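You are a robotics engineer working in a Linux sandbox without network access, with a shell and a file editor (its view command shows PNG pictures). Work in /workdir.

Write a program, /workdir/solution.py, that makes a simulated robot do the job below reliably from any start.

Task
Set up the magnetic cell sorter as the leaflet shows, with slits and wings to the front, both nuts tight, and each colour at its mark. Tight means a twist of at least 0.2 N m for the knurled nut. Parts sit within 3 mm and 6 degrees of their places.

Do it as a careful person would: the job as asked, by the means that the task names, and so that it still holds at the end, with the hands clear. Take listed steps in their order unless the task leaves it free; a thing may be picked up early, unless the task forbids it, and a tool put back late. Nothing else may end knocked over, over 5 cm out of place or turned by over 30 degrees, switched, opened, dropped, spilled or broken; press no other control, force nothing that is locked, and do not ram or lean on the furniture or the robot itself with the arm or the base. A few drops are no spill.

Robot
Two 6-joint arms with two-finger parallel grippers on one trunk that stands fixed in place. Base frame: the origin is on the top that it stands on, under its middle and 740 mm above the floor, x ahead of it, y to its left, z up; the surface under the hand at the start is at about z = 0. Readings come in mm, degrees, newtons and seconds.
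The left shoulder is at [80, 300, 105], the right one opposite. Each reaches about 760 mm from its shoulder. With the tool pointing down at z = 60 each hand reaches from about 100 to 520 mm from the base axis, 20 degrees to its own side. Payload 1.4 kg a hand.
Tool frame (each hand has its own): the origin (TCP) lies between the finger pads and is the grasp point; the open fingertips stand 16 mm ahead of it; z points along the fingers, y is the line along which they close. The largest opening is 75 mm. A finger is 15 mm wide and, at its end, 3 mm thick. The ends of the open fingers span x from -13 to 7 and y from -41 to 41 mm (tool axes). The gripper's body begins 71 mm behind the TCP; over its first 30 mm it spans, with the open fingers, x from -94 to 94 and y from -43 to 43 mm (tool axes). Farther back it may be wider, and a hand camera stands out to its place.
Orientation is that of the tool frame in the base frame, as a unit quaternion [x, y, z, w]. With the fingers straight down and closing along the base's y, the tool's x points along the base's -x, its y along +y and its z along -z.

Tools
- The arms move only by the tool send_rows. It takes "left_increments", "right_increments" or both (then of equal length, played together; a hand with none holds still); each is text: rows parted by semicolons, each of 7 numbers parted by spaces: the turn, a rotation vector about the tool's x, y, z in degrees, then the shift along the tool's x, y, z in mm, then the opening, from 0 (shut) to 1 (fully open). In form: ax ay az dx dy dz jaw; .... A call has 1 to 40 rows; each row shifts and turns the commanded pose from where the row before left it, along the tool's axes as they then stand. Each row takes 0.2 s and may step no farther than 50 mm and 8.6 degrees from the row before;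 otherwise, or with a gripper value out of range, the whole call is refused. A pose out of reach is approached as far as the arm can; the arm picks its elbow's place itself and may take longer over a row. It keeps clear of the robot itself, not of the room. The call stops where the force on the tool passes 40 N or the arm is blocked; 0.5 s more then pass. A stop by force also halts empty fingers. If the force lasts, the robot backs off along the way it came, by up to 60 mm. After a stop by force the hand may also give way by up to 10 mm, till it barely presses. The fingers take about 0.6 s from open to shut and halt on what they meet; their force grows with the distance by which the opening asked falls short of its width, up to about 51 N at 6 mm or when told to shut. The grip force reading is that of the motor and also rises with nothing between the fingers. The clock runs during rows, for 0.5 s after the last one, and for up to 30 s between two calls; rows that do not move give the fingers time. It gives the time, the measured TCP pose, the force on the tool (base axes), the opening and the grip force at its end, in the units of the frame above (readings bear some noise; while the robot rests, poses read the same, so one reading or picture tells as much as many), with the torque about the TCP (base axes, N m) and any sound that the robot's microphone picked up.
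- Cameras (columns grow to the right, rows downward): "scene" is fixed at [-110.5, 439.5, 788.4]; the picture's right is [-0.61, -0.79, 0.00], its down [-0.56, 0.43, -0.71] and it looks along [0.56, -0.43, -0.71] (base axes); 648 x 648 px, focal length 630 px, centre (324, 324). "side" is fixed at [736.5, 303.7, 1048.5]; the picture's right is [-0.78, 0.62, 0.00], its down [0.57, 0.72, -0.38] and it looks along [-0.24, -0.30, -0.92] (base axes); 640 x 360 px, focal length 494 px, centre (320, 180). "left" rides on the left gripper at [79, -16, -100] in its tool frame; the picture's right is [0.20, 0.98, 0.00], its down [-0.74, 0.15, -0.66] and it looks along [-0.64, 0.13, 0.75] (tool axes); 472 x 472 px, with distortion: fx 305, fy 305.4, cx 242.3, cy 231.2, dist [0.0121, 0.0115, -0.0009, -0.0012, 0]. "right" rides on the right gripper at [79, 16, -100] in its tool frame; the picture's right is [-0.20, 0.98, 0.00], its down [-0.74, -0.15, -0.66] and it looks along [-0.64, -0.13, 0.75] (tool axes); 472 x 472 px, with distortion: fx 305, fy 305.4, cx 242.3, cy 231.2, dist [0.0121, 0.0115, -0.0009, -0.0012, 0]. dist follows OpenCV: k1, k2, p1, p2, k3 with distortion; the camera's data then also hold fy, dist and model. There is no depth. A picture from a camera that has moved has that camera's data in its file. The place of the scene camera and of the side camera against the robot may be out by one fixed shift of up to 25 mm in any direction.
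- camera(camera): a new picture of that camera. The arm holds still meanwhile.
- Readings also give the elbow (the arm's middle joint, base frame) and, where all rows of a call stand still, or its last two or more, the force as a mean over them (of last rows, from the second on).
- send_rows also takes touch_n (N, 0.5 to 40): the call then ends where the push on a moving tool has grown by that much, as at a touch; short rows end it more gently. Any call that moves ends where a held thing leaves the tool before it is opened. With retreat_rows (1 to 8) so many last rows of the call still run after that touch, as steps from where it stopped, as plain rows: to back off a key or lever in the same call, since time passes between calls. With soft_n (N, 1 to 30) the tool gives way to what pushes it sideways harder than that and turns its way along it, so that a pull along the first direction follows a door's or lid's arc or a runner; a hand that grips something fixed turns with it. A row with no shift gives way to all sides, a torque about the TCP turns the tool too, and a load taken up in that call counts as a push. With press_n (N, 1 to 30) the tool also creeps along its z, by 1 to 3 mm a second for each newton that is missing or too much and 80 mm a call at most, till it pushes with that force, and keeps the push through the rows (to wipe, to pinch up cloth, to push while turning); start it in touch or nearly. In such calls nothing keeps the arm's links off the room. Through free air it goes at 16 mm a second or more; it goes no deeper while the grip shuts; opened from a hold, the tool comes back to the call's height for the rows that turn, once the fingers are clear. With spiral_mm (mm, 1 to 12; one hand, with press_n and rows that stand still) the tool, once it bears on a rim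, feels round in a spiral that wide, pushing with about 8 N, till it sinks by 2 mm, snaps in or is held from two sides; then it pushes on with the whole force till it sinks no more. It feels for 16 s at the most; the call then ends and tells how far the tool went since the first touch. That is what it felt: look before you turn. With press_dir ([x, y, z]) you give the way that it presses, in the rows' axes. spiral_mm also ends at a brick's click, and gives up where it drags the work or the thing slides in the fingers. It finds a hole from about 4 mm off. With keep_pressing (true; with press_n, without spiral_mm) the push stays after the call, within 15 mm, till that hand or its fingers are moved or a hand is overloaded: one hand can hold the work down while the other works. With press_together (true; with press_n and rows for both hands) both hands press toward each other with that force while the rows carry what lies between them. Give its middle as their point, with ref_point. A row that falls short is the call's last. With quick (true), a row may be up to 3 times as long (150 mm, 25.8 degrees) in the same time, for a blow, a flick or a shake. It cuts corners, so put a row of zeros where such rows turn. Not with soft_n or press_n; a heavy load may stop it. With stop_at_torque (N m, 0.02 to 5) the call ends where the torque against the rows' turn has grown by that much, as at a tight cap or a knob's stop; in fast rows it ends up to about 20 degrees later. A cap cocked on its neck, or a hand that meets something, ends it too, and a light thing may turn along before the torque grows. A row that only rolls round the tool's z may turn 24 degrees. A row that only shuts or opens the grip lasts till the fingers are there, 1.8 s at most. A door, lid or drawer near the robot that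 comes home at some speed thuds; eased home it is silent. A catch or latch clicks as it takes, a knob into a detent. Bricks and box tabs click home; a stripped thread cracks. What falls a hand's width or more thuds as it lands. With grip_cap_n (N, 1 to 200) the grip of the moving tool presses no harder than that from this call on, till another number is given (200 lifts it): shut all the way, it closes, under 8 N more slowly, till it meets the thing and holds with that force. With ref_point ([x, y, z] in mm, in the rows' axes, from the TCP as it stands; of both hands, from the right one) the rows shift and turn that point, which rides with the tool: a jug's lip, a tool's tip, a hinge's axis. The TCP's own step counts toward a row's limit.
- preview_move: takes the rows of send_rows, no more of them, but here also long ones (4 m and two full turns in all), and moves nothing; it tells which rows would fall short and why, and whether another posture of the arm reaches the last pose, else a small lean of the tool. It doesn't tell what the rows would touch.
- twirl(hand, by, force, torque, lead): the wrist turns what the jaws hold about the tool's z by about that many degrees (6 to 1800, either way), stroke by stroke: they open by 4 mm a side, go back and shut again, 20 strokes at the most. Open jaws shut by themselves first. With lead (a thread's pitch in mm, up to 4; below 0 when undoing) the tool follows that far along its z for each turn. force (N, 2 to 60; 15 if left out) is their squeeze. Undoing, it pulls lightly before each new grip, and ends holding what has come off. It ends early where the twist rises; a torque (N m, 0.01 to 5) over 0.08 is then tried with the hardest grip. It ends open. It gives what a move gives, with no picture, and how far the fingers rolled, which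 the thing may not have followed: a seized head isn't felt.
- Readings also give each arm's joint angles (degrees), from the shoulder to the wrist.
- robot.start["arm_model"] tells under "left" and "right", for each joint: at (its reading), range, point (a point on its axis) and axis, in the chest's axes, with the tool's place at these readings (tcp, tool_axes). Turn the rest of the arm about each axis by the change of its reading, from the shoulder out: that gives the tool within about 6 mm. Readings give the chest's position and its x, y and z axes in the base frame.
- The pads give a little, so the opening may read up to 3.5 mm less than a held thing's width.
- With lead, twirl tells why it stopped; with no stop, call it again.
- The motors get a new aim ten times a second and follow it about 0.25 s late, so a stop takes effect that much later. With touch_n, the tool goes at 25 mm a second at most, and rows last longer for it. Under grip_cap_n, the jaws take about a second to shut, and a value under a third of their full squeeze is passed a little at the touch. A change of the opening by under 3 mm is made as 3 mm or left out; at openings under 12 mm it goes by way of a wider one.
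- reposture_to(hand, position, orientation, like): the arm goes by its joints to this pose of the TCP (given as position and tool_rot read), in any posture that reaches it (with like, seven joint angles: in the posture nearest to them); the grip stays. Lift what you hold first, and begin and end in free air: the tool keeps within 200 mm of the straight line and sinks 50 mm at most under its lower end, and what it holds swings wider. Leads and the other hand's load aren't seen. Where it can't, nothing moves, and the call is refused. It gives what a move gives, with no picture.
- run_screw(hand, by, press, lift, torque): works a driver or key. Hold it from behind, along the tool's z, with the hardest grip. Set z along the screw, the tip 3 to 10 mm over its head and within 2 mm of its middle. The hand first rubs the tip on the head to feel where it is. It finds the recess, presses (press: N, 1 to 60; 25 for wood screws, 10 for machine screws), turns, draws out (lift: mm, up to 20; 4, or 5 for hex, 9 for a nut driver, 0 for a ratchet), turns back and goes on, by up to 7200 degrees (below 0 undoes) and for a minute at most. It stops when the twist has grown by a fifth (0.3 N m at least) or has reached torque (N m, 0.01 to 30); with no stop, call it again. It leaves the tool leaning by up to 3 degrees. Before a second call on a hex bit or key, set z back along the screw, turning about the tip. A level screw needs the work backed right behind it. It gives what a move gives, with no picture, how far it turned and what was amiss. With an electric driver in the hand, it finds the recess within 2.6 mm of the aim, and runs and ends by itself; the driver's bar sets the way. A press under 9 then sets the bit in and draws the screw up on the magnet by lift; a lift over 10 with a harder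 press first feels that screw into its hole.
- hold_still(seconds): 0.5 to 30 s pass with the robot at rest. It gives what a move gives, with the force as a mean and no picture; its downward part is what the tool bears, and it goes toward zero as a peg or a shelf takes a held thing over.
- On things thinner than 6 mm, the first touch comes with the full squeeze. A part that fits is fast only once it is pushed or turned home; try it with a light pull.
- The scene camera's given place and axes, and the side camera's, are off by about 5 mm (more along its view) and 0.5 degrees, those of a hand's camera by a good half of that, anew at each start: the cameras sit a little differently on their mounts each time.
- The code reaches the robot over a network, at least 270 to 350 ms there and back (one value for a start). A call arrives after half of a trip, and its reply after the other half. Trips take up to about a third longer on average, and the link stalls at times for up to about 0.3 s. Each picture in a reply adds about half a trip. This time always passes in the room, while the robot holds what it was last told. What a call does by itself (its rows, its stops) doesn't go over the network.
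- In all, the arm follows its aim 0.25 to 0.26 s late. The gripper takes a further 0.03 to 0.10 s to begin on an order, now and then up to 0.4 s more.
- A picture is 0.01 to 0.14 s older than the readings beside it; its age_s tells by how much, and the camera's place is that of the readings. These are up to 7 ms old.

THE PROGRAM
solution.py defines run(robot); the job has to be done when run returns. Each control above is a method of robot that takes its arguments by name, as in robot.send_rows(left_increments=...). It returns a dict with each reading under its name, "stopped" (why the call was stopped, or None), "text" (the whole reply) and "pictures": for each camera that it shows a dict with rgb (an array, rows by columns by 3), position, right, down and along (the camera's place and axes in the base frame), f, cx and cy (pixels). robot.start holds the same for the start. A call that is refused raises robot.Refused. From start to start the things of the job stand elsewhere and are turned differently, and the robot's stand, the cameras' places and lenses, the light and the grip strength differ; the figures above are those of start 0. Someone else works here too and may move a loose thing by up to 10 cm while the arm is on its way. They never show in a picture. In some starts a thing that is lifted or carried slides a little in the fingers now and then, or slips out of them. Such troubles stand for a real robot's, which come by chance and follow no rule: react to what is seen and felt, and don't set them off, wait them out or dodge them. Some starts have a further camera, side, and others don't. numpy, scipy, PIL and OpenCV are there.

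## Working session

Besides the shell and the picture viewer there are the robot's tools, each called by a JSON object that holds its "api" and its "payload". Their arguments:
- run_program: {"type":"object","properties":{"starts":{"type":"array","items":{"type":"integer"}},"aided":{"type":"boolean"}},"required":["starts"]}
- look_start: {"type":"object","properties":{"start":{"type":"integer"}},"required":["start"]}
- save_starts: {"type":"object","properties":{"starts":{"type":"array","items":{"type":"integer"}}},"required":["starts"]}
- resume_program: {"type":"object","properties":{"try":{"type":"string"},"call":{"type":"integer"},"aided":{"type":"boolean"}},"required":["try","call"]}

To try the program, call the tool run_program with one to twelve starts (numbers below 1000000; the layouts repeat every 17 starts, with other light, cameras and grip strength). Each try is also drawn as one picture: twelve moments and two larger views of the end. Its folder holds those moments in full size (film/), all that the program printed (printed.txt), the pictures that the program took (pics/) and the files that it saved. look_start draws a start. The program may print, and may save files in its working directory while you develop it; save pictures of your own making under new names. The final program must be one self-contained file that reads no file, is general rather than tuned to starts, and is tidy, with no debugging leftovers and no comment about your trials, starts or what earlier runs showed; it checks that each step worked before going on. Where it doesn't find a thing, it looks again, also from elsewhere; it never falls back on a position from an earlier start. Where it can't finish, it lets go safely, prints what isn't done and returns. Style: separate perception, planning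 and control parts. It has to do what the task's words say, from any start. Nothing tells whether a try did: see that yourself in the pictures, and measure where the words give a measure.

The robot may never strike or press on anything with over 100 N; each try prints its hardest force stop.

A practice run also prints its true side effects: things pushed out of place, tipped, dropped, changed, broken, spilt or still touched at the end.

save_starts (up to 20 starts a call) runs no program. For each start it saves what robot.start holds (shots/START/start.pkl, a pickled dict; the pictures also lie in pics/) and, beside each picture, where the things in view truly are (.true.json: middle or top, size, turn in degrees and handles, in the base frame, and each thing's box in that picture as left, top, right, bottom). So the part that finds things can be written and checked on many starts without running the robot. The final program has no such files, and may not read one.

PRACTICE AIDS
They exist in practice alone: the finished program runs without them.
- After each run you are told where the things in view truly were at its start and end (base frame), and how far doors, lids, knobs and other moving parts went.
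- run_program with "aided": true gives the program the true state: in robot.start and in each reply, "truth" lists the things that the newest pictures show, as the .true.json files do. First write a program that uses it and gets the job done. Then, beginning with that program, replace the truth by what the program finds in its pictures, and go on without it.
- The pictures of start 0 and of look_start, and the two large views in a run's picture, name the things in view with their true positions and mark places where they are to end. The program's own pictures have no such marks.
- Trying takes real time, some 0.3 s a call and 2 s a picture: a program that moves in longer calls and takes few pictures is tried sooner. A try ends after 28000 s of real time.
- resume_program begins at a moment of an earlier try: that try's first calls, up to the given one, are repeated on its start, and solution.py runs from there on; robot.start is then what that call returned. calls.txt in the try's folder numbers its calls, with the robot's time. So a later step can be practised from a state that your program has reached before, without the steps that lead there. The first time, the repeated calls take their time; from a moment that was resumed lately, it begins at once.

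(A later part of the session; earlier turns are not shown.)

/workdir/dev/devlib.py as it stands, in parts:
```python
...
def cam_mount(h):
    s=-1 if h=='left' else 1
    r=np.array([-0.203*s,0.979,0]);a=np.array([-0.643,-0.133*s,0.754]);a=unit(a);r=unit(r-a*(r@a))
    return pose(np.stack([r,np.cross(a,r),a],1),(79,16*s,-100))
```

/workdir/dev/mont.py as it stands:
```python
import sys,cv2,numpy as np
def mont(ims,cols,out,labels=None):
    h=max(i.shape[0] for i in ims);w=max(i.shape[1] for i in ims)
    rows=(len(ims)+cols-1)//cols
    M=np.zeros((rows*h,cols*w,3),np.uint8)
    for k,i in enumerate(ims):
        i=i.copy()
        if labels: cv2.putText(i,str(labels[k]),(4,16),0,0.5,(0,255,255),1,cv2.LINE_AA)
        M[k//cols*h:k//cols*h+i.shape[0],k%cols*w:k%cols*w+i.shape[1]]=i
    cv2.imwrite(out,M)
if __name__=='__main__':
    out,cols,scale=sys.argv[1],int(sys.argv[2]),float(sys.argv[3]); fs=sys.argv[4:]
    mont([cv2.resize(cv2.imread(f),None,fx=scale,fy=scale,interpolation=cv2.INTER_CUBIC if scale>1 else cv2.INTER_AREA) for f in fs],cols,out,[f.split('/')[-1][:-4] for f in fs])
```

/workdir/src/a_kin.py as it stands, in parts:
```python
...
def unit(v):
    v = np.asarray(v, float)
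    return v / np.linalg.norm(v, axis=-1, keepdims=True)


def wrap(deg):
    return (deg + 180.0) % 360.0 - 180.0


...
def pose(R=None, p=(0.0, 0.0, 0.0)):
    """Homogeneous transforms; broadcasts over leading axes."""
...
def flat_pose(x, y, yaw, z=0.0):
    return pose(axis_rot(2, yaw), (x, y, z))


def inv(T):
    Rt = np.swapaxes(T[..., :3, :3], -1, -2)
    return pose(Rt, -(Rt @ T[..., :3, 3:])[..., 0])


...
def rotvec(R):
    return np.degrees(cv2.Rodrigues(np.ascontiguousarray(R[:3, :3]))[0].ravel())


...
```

{"api": "run_program", "payload": {"starts": [3,8], "aided": true}}

```text
start 3: the program ran to its end; ended at 302 s after 166 calls; force stops 0; side effects: none; picture: runs/004_start3/film.png
truly, at the start (base frame, mm): sorter stand middle [509.0, -5.0, 77.0], turned 85.0 degrees; collecting rack middle [519.0, 256.0, 18.0], turned 178.0 degrees; magnet bar middle [765.0, 37.0, 15.0], turned 175.0 degrees; collecting tube middle [313.0, 86.0, 42.0], turned -178.0 degrees; separation column middle [286.0, 10.0, 52.0], turned -170.0 degrees; cell strainer middle [76.0, -50.0, 14.0], turned 39.0 degrees; collecting tube middle [401.0, 89.0, 42.0], turned -178.0 degrees; separation column middle [243.0, 2.0, 52.0], turned -170.0 degrees; cell strainer middle [403.0, -138.0, 14.0], turned 84.0 degrees; collecting tube middle [270.0, 85.0, 42.0], turned -178.0 degrees; separation column middle [200.0, -6.0, 52.0], turned -170.0 degrees; cell strainer middle [189.0, 135.0, 14.0], turned -46.0 degrees; collecting tube middle [357.0, 88.0, 42.0], turned -178.0 degrees; separation column middle [156.0, -14.0, 52.0], turned -170.0 degrees; cell strainer middle [376.0, 162.0, 14.0], turned 117.0 degrees; knurled nut middle [637.0, -36.0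, 8.0], turned -171.0 degrees
truly, at the end (base frame, mm): sorter stand middle [509.0, -5.0, 77.0], turned 85.0 degrees; collecting rack middle [519.0, 256.0, 18.0], turned 178.0 degrees; magnet bar middle [765.0, 37.0, 15.0], turned 175.0 degrees; collecting tube middle [313.0, 86.0, 42.0], turned -178.0 degrees; separation column middle [286.0, 10.0, 52.0], turned -170.0 degrees; cell strainer middle [76.0, -50.0, 14.0], turned 39.0 degrees; collecting tube middle [401.0, 89.0, 42.0], turned -178.0 degrees; separation column middle [243.0, 2.0, 52.0], turned -170.0 degrees; cell strainer middle [403.0, -138.0, 14.0], turned 84.0 degrees; collecting tube middle [270.0, 85.0, 42.0], turned -178.0 degrees; separation column middle [200.0, -6.0, 52.0], turned -170.0 degrees; cell strainer middle [189.0, 135.0, 14.0], turned -46.0 degrees; collecting tube middle [357.0, 88.0, 42.0], turned -178.0 degrees; separation column middle [156.0, -14.0, 52.0], turned -170.0 degrees; cell strainer middle [376.0, 162.0, 14.0], turned 117.0 degrees; knurled nut middle [637.0, -36.0, 8.0], turned -171.0 degrees

start 8: the program ran to its end; ended at 282 s after 166 calls; force stops 0; side effects: none; picture: runs/004_start8/film.png
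truly, at the start (base frame, mm): sorter stand middle [469.0, -7.0, 77.0], turned 22.0 degrees; collecting rack middle [694.0, 74.0, 18.0], turned -44.0 degrees; magnet bar middle [514.0, 261.0, 15.0], turned -29.0 degrees; collecting tube middle [203.0, 100.0, 42.0], turned -180.0 degrees; separation column middle [279.0, -1.0, 52.0], turned -176.0 degrees; cell strainer middle [471.0, -165.0, 14.0], turned 66.0 degrees; collecting tube middle [291.0, 100.0, 42.0], turned -180.0 degrees; separation column middle [235.0, -4.0, 52.0], turned -176.0 degrees; cell strainer middle [89.0, -161.0, 14.0], turned -45.0 degrees; collecting tube middle [159.0, 100.0, 42.0], turned -180.0 degrees; separation column middle [192.0, -7.0, 52.0], turned -176.0 degrees; cell strainer middle [267.0, 269.0, 14.0], turned -94.0 degrees; collecting tube middle [247.0, 100.0, 42.0], turned -180.0 degrees; separation column middle [148.0, -10.0, 52.0], turned -176.0 degrees; cell strainer middle [186.0, 49.0, 14.0], turned 104.0 degrees; knurled nut middle [763.0, -39.0, 8.0], turned -179.0 degrees
truly, at the end (base frame, mm): sorter stand middle [469.0, -7.0, 77.0], turned 22.0 degrees; collecting rack middle [694.0, 74.0, 18.0], turned -44.0 degrees; magnet bar middle [514.0, 261.0, 15.0], turned -29.0 degrees; collecting tube middle [203.0, 100.0, 42.0], turned -180.0 degrees; separation column middle [279.0, -1.0, 52.0], turned -176.0 degrees; cell strainer middle [471.0, -165.0, 14.0], turned 66.0 degrees; collecting tube middle [291.0, 100.0, 42.0], turned -180.0 degrees; separation column middle [235.0, -4.0, 52.0], turned -176.0 degrees; cell strainer middle [89.0, -161.0, 14.0], turned -45.0 degrees; collecting tube middle [159.0, 100.0, 42.0], turned -180.0 degrees; separation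 column middle [192.0, -7.0, 52.0], turned -176.0 degrees; cell strainer middle [267.0, 269.0, 14.0], turned -94.0 degrees; collecting tube middle [247.0, 100.0, 42.0], turned -180.0 degrees; separation column middle [148.0, -10.0, 52.0], turned -176.0 degrees; cell strainer middle [186.0, 49.0, 14.0], turned 104.0 degrees; knurled nut middle [763.0, -39.0, 8.0], turned -179.0 degrees
```

```bash
cd /workdir; ls -la --time-style=full-iso runs/*/log.pkl runs/*/solution.py
```

```text
-rw-r--r-- 1 agent agent     6929 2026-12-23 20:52:04.360862860 +0000 runs/002_start3/solution.py
-rw-r--r-- 1 agent agent  9978564 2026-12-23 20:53:37.331328200 +0000 runs/003_start3/log.pkl
-rw-r--r-- 1 agent agent     6610 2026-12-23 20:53:08.173334667 +0000 runs/003_start3/solution.py
-rw-r--r-- 1 agent agent 67636189 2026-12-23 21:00:30.503343301 +0000 runs/004_start3/log.pkl
-rw-r--r-- 1 agent agent     8916 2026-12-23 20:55:27.242038658 +0000 runs/004_start3/solution.py
-rw-r--r-- 1 agent agent 67636351 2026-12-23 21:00:23.367343040 +0000 runs/004_start8/log.pkl
-rw-r--r-- 1 agent agent     8916 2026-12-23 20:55:26.118926794 +0000 runs/004_start8/solution.py
```

```bash
cd /workdir; df -h . | tail -1; cat > dev/m1.py <<'E'
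import sys; sys.path.insert(0,'src')
from a_kin import *
import json
np.set_printoptions(precision=1,suppress=True,linewidth=200)
c=json.load(open('runs/003_start3/pics/016_left.json'))
K=np.array([[c['f'],0,c['cx']],[0,c['fy'],c['cy']],[0,0,1]]);D=np.array(c['dist'])
f=lambda X,Y:(472-X/3.5,260-(Y-910)/3.5)
obj=np.array([(118,57.5,10),(-118,57.5,10),(-118,-57.5,10),(118,-57.5,10)],float)
img=np.array([f(416,1720),f(1335,1547),f(1123,1267),f(443,1345)])
ok,rv,tv=cv2.solvePnP(obj,img,K,D,flags=cv2.SOLVEPNP_IPPE)
print(cv2.projectPoints(obj,rv,tv,K,D)[0][:,0]-img)
C=inv(pose(cv2.Rodrigues(rv)[0],tv.ravel()))
W=flat_pose(509,-5,85)@C
R0=pose(np.stack([c['right'],c['down'],c['along']],1),c['position'])
print(W[:3,3],R0[:3,3],rotvec(W@inv(R0)))
def ray(X,Y):
    n=cv2.undistortPoints(np.array([[f(X,Y)]]),K,D)[0,0]; return C[:3,:3]@np.array([*n,1])
def onz(X,Y,z): r=ray(X,Y); return C[:3,3]+r*(z-C[2,3])/r[2]
def ony(X,Y,y): r=ray(X,Y); return C[:3,3]+r*(y-C[1,3])/r[1]
print('base bottom',ony(420,1748,57.5),ony(1327,1567,57.5))
for n,ps in dict(yellow=[(593,1342),(675,1334),(679,1366),(598,1375)],blue=[(721,1326),(797,1320),(805,1351),(728,1358)],orange=[(841,1312),(912,1306),(924,1336),(851,1344)],green=[(955,1299),(1022,1293),(1037,1322),(968,1330)]).items(): print(n,[onz(*p,10.3) for p in ps])
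print('frame outer',[onz(*p,15) for p in [(560,1387),(1083,1322),(1153,1435),(568,1527)]])
print('post foot',onz(505,1522,10),onz(1187,1415,10))
for y in(6,10,14):print('post shoulder',ony(486,1203,y),ony(1262,1148,y))
E
python3 dev/m1.py; python3 dev/mont.py v/a.png 6 0.66 $(ls runs/004_start8/pics/*right.png | tail -18)
```

```text
/dev/vda        252G  1.7G   80G   3% /
[[ 0.6 -0.6]
 [-0.1  0.5]
 [ 0.2 -0.3]
 [-0.5  0.3]]
[304.3  99.7 256.7] [309.7 104.6 260.4] [1.5 0.6 1.1]
base bottom [117.5  57.5   0.7] [-118.2   57.5    1.3]
yellow [array([ 73. , -50.4,  10.3]), array([ 47.1, -49.7,  10.3]), array([ 47.7, -35.7,  10.3]), array([ 72.4, -36.1,  10.3])]
blue [array([ 31.8, -50.9,  10.3]), array([  6.6, -49.6,  10.3]), array([  7.3, -35.4,  10.3]), array([ 32.1, -36.5,  10.3])]
orange [array([ -9. , -50.9,  10.3]), array([-33.9, -49.9,  10.3]), array([-33.1, -35.6,  10.3]), array([ -8.2, -36. ,  10.3])]
green [array([-50. , -50.9,  10.3]), array([-74.8, -50.2,  10.3]), array([-73.7, -35.7,  10.3]), array([-48.8, -35.9,  10.3])]
frame outer [array([ 83.9, -28.5,  15. ]), array([-86.2, -28.5,  15. ]), array([-84.5,  18.9,  15. ]), array([83.6, 19.3, 15. ])]
post foot [99.4 10.7 10. ] [-102.8    9.6   10. ]
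post shoulder [ 99.    6.  107.6] [-104.1    6.   104.8]
post shoulder [ 98.7  10.  110.5] [-100.4   10.   107.8]
post shoulder [ 98.5  14.  113.4] [-96.7  14.  110.7]
```

View /workdir/v/a.png

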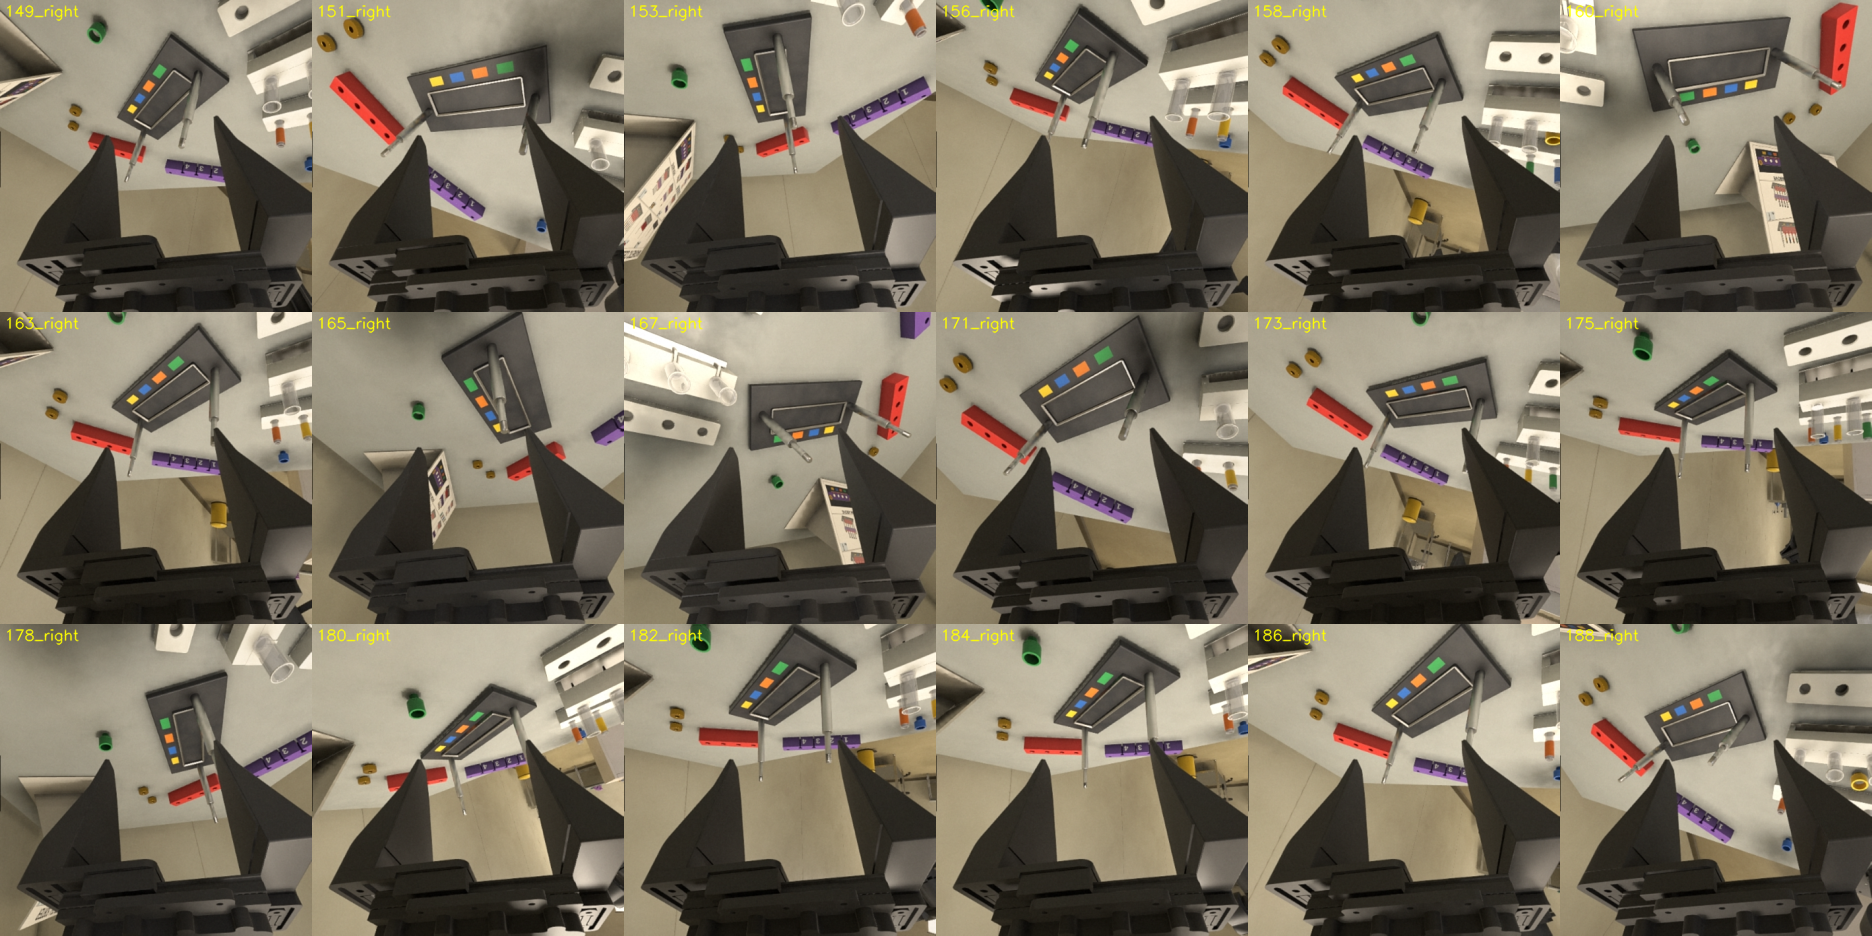

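```bash
cd /workdir; cat > dev/col.py <<'E'
import sys; sys.path.insert(0,'src'); sys.path.insert(0,'dev')
from a_kin import *
import pickle,json
np.set_printoptions(precision=2,suppress=True,linewidth=200)
def proj(p,P):
    d=np.asarray(P,float)-p['position']; z=d@p['along']
    return np.stack([p['cx']+p['f']*(d@p['right'])/z-.5,p['cy']+p.get('fy',p['f'])*(d@p['down'])/z-.5],-1)
for s in range(17):
    d=pickle.load(open(f'shots/{s}/start.pkl','rb'))
    for c in ['scene','side']:
        p=d['pictures'][c]; im=p['rgb'].astype(np.float32)
        g=np.mgrid[100:800:15,-200:250:15,0:1].reshape(3,-1).T; uv=proj(p,g).round().astype(int)
        ok=(uv[:,0]>=0)&(uv[:,1]>=0)&(uv[:,0]<im.shape[1])&(uv[:,1]<im.shape[0]); t=np.median(im[uv[ok,1],uv[ok,0]],0)
        w=im/t*150; hsv=cv2.cvtColor((w/255).astype(np.float32),cv2.COLOR_RGB2HSV)
        out=[]
        for o in json.load(open(f'shots/{s}/pics/000_{c}.true.json'))['things']:
            if 'box' in o and o['name'] in('collecting rack','magnet bar','cell strainer','knurled nut'):
                l,tp,r,b=o['box']; x=hsv[max(tp,0):b,max(l,0):r].reshape(-1,3); x=x[(x[:,1]>0.3)&(x[:,2]>.15)]
                if len(x)>10:
                    x=x[x[:,1]*x[:,2]>=np.median(x[:,1]*x[:,2])]
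                    m=np.median(np.c_[wrap(x[:,0]-120)+120,x[:,1:]],0); out.append((m[0],'%s %.0f/%.2f/%.2f'%(o['name'].split()[1][:3],*m)))
        if s%2==0: print(s,c[:2],t.astype(int),' '.join(o[1] for o in sorted(out)))
E
python3 dev/col.py
```

```text
0 sc [133 132 123] rac 2/0.73/0.86 str 22/0.75/0.59 nut 41/0.77/0.42 str 46/0.81/0.90 str 220/0.68/0.49 bar 265/0.49/0.66
0 si [132 130 118] rac 1/0.59/0.82 str 19/0.60/0.53 nut 40/0.72/0.57 str 45/0.79/0.84 str 128/0.44/0.33 str 223/0.53/0.52 bar 264/0.45/0.64
2 sc [149 149 141] rac 2/0.70/0.81 str 21/0.48/0.83 nut 41/0.76/0.49 str 44/0.74/0.62 str 134/0.41/0.47 str 221/0.60/0.60 bar 265/0.47/0.61
2 si [161 164 156] rac 1/0.54/0.83 str 20/0.52/0.58 nut 40/0.65/0.62 str 42/0.55/0.71 str 131/0.44/0.31 str 222/0.41/0.54 bar 266/0.39/0.64
4 sc [132 124 108] rac 2/0.73/0.86 str 23/0.79/0.55 nut 41/0.78/0.41 str 136/0.55/0.36 str 220/0.69/0.52 bar 265/0.48/0.65
4 si [150 143 111] rac 1/0.50/0.80 str 21/0.54/0.48 nut 41/0.66/0.64 str 42/0.61/0.47 str 102/0.47/0.21 str 222/0.34/0.51 bar 265/0.43/0.59
6 sc [111 107  99] rac 2/0.74/0.86 nut 41/0.81/0.41 str 45/0.81/0.76 str 134/0.48/0.50 str 221/0.65/0.63 bar 265/0.50/0.62
6 si [107 108 105] rac 1/0.54/0.89 str 18/0.52/0.62 nut 41/0.72/0.57 str 42/0.43/0.90 str 223/0.36/0.68 bar 264/0.41/0.63
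8 sc [131 129 119] rac 2/0.71/0.78 str 17/0.43/0.86 nut 41/0.76/0.46 str 43/0.51/0.81 str 133/0.40/0.43 str 222/0.66/0.46 bar 265/0.49/0.56
8 si [146 137 122] rac 1/0.64/0.79 str 20/0.73/0.48 nut 40/0.69/0.58 str 42/0.61/0.58 str 128/0.39/0.34
10 sc [145 142 129] rac 2/0.74/0.80 str 21/0.66/0.65 nut 41/0.79/0.37 str 45/0.79/0.65 str 134/0.53/0.37 str 220/0.68/0.49 bar 265/0.49/0.57
10 si [146 145 133] rac 1/0.63/0.80 str 19/0.58/0.42 nut 40/0.67/0.66 str 43/0.75/0.57 str 225/0.34/0.58 bar 266/0.46/0.56
12 sc [125 112  95] rac 3/0.75/0.73 str 24/0.83/0.59 nut 42/0.80/0.39 str 46/0.88/0.67 str 133/0.56/0.38 str 220/0.71/0.59 bar 265/0.49/0.62
12 si [126 119 102] rac 2/0.65/0.67 str 18/0.40/0.63 nut 41/0.67/0.74 str 42/0.52/0.63 bar 263/0.41/0.60
14 sc [138 138 127] rac 2/0.74/0.80 str 21/0.71/0.61 nut 40/0.77/0.40 nut 40/0.75/0.43 str 44/0.81/0.62 str 133/0.55/0.30 bar 266/0.49/0.69
14 si [118 117 110] rac 2/0.67/0.74 str 18/0.49/0.64 nut 40/0.69/0.55 nut 40/0.67/0.55 str 41/0.42/0.75 str 126/0.43/0.26 bar 264/0.33/0.70
16 sc [156 152 137] rac 3/0.73/0.79 str 22/0.61/0.79 nut 41/0.78/0.38 str 45/0.76/0.62 str 135/0.38/0.60 str 220/0.67/0.50 bar 266/0.49/0.61
16 si [155 164 160] rac 2/0.55/0.79 str 21/0.56/0.56 nut 42/0.68/0.80 str 44/0.50/0.66 str 131/0.48/0.34 str 222/0.52/0.50 bar 265/0.40/0.61
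```

```bash
cd /workdir; cat > dev/zoom.py <<'E'
import cv2,numpy as np,sys
def zoom(im,x0,y0,x1,y1,s,gamma=1.0,grid=20):
    if isinstance(im,str): im=cv2.imread(im)
    z=cv2.resize(im[y0:y1,x0:x1],None,fx=s,fy=s,interpolation=cv2.INTER_CUBIC)
    z=(255*(z/255.)**gamma).astype(np.uint8)
    if grid:
        for x in range((x0+grid-1)//grid*grid,x1,grid):
            X=int((x-x0+.5)*s); cv2.line(z,(X,0),(X,8),(0,0,255),1); cv2.putText(z,str(x),(X+2,20),0,0.35,(0,0,255),1)
            for y in range((y0+grid-1)//grid*grid,y1,grid): cv2.circle(z,(X,int((y-y0+.5)*s)),1,(0,0,255),-1)
        for y in range((y0+grid-1)//grid*grid,y1,grid):
            Y=int((y-y0+.5)*s); cv2.line(z,(0,Y),(8,Y),(0,0,255),1); cv2.putText(z,str(y),(10,Y+4),0,0.35,(0,0,255),1)
    return z
E
python3 - <<'E'
import sys; sys.path.insert(0,'dev')
from zoom import *; from mont import mont
P='runs/003_start3/pics/'
mont([zoom(P+f,0,150,472,472,2,0.55) for f in ['002_left.png','028_left.png','026_left.png','023_left.png']],2,'v/a.png')
E
grep -o "gripper_width[^,]*" runs/003_start3/printed.txt | head -3; python3 -c "
import pickle
l=pickle.load(open('/workdir/runs/003_start3/log.pkl','rb')); print(l[0][1]['taken'])"
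```

```text
(no output)
```

View /workdir/v/a.png

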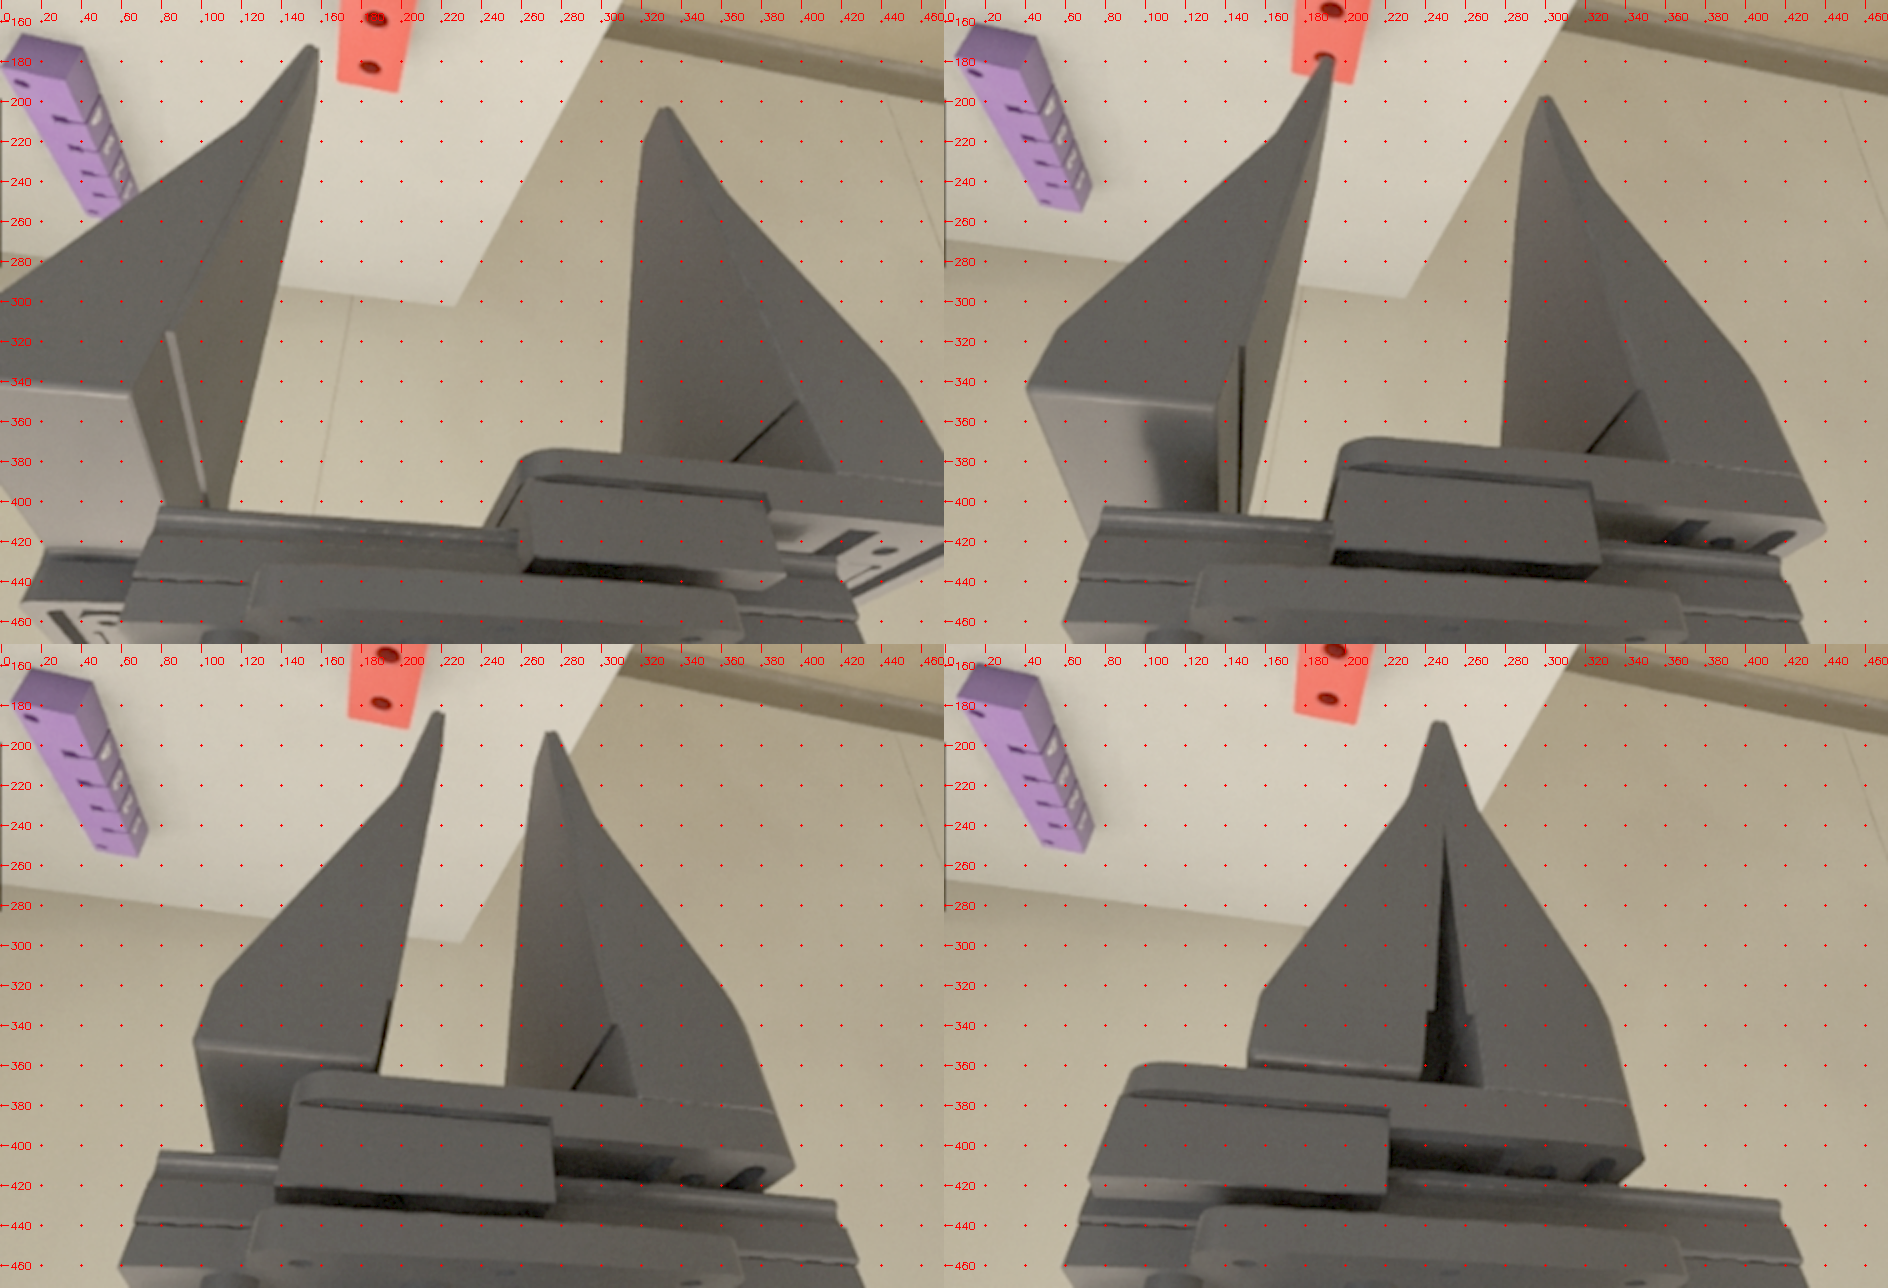

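```bash
cd /workdir; cat > dev/m2.py <<'E'
import sys; sys.path.insert(0,'src')
from a_kin import *
exec(open('dev/devlib.py').read())
c=__import__('json').load(open('runs/003_start3/pics/016_left.json'))
K=np.array([[c['f'],0,c['cx']],[0,c['fy'],c['cy']],[0,0,1]]);D=np.array(c['dist'])
M=cam_mount('left');W=[75,45,22.5,0]
def tri(name,sg,pts):
    A=np.zeros((3,3));b=np.zeros(3);L=[]
    for w,p in zip(W,pts):
        if p is None: continue
        n=cv2.undistortPoints(np.array([[[p[0]/2,p[1]/2+150]]]),K,D)[0,0];r=unit(M[:3,:3]@[*n,1]);o=M[:3,3]-[0,sg*w/2,0]
        Q=np.eye(3)-np.outer(r,r);A+=Q;b+=Q@o;L.append((Q,o))
    x=np.linalg.solve(A,b);print(name,x,np.array([np.linalg.norm(Q@(x-o)) for Q,o in L]))
tri('tip',-1,[(311,45),(383,57),(437,67),(490,76)])
tri('knee',-1,[(243,120),(333,133),(400,146),(463,157)])
tri('sh',-1,[None,(114,327),(214,340),(318,350)])
tri('base',-1,[None,(82,386),(193,397),(304,408)])
tri('inner',-1,[(131,393),(272,405),(377,416),None])
tri('tip',1,[(665,107),(603,96),(551,87),(498,77)])
tri('back',1,[(643,140),(583,130),(534,120),None])
tri('knee',1,[(727,193),(659,185),(598,176),(534,165)])
tri('sh',1,[(893,370),(806,366),(735,360),(659,358)])
tri('plate',1,[(520,457),(397,444),(297,432),(185,422)])
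tri('plate2',1,[None,(882,524),(795,521),(700,515)])
E
python3 dev/m2.py; python3 - <<'E'
import sys; sys.path.insert(0,'/workdir/dev')
from zoom import *; from mont import mont
mont([zoom('/workdir/shots/3/pics/000_scene.png',150,0,330,200,4.5,0.5,0),zoom('/workdir/shots/2/pics/000_scene.png',0,110,200,340,4,0.5,0),zoom('/workdir/shots/4/pics/000_scene.png',360,70,540,300,4,0.5,0),zoom('/workdir/shots/7/pics/000_side.png',260,0,420,120,5.5,0.5,0)],2,'/workdir/v/a.png')
E
```

```text
tip [ 8.97 -0.46 10.36] [0.16 0.19 0.06 0.12]
knee [ 10.15  -5.57 -18.27] [0.12 0.34 0.15 0.3 ]
sh [ 12.4  -22.38 -60.17] [0.22 0.33 0.14]
base [ 12.25 -22.39 -67.1 ] [0.15 0.2  0.13]
inner [ 10.51  -3.19 -66.42] [0.11 0.25 0.14]
tip [10.22  1.31  8.48] [0.32 0.44 0.11 0.25]
back [-0.86  0.82 10.54] [0.19 0.31 0.3 ]
knee [ 10.16   7.77 -17.8 ] [0.74 0.78 0.38 0.46]
sh [  8.16  24.35 -51.66] [1.24 0.3  0.3  1.19]
plate [  8.48 -34.34 -68.35] [0.41 0.29 0.36 0.39]
plate2 [ 11.53  22.42 -74.06] [0.47 0.17 0.37]
```

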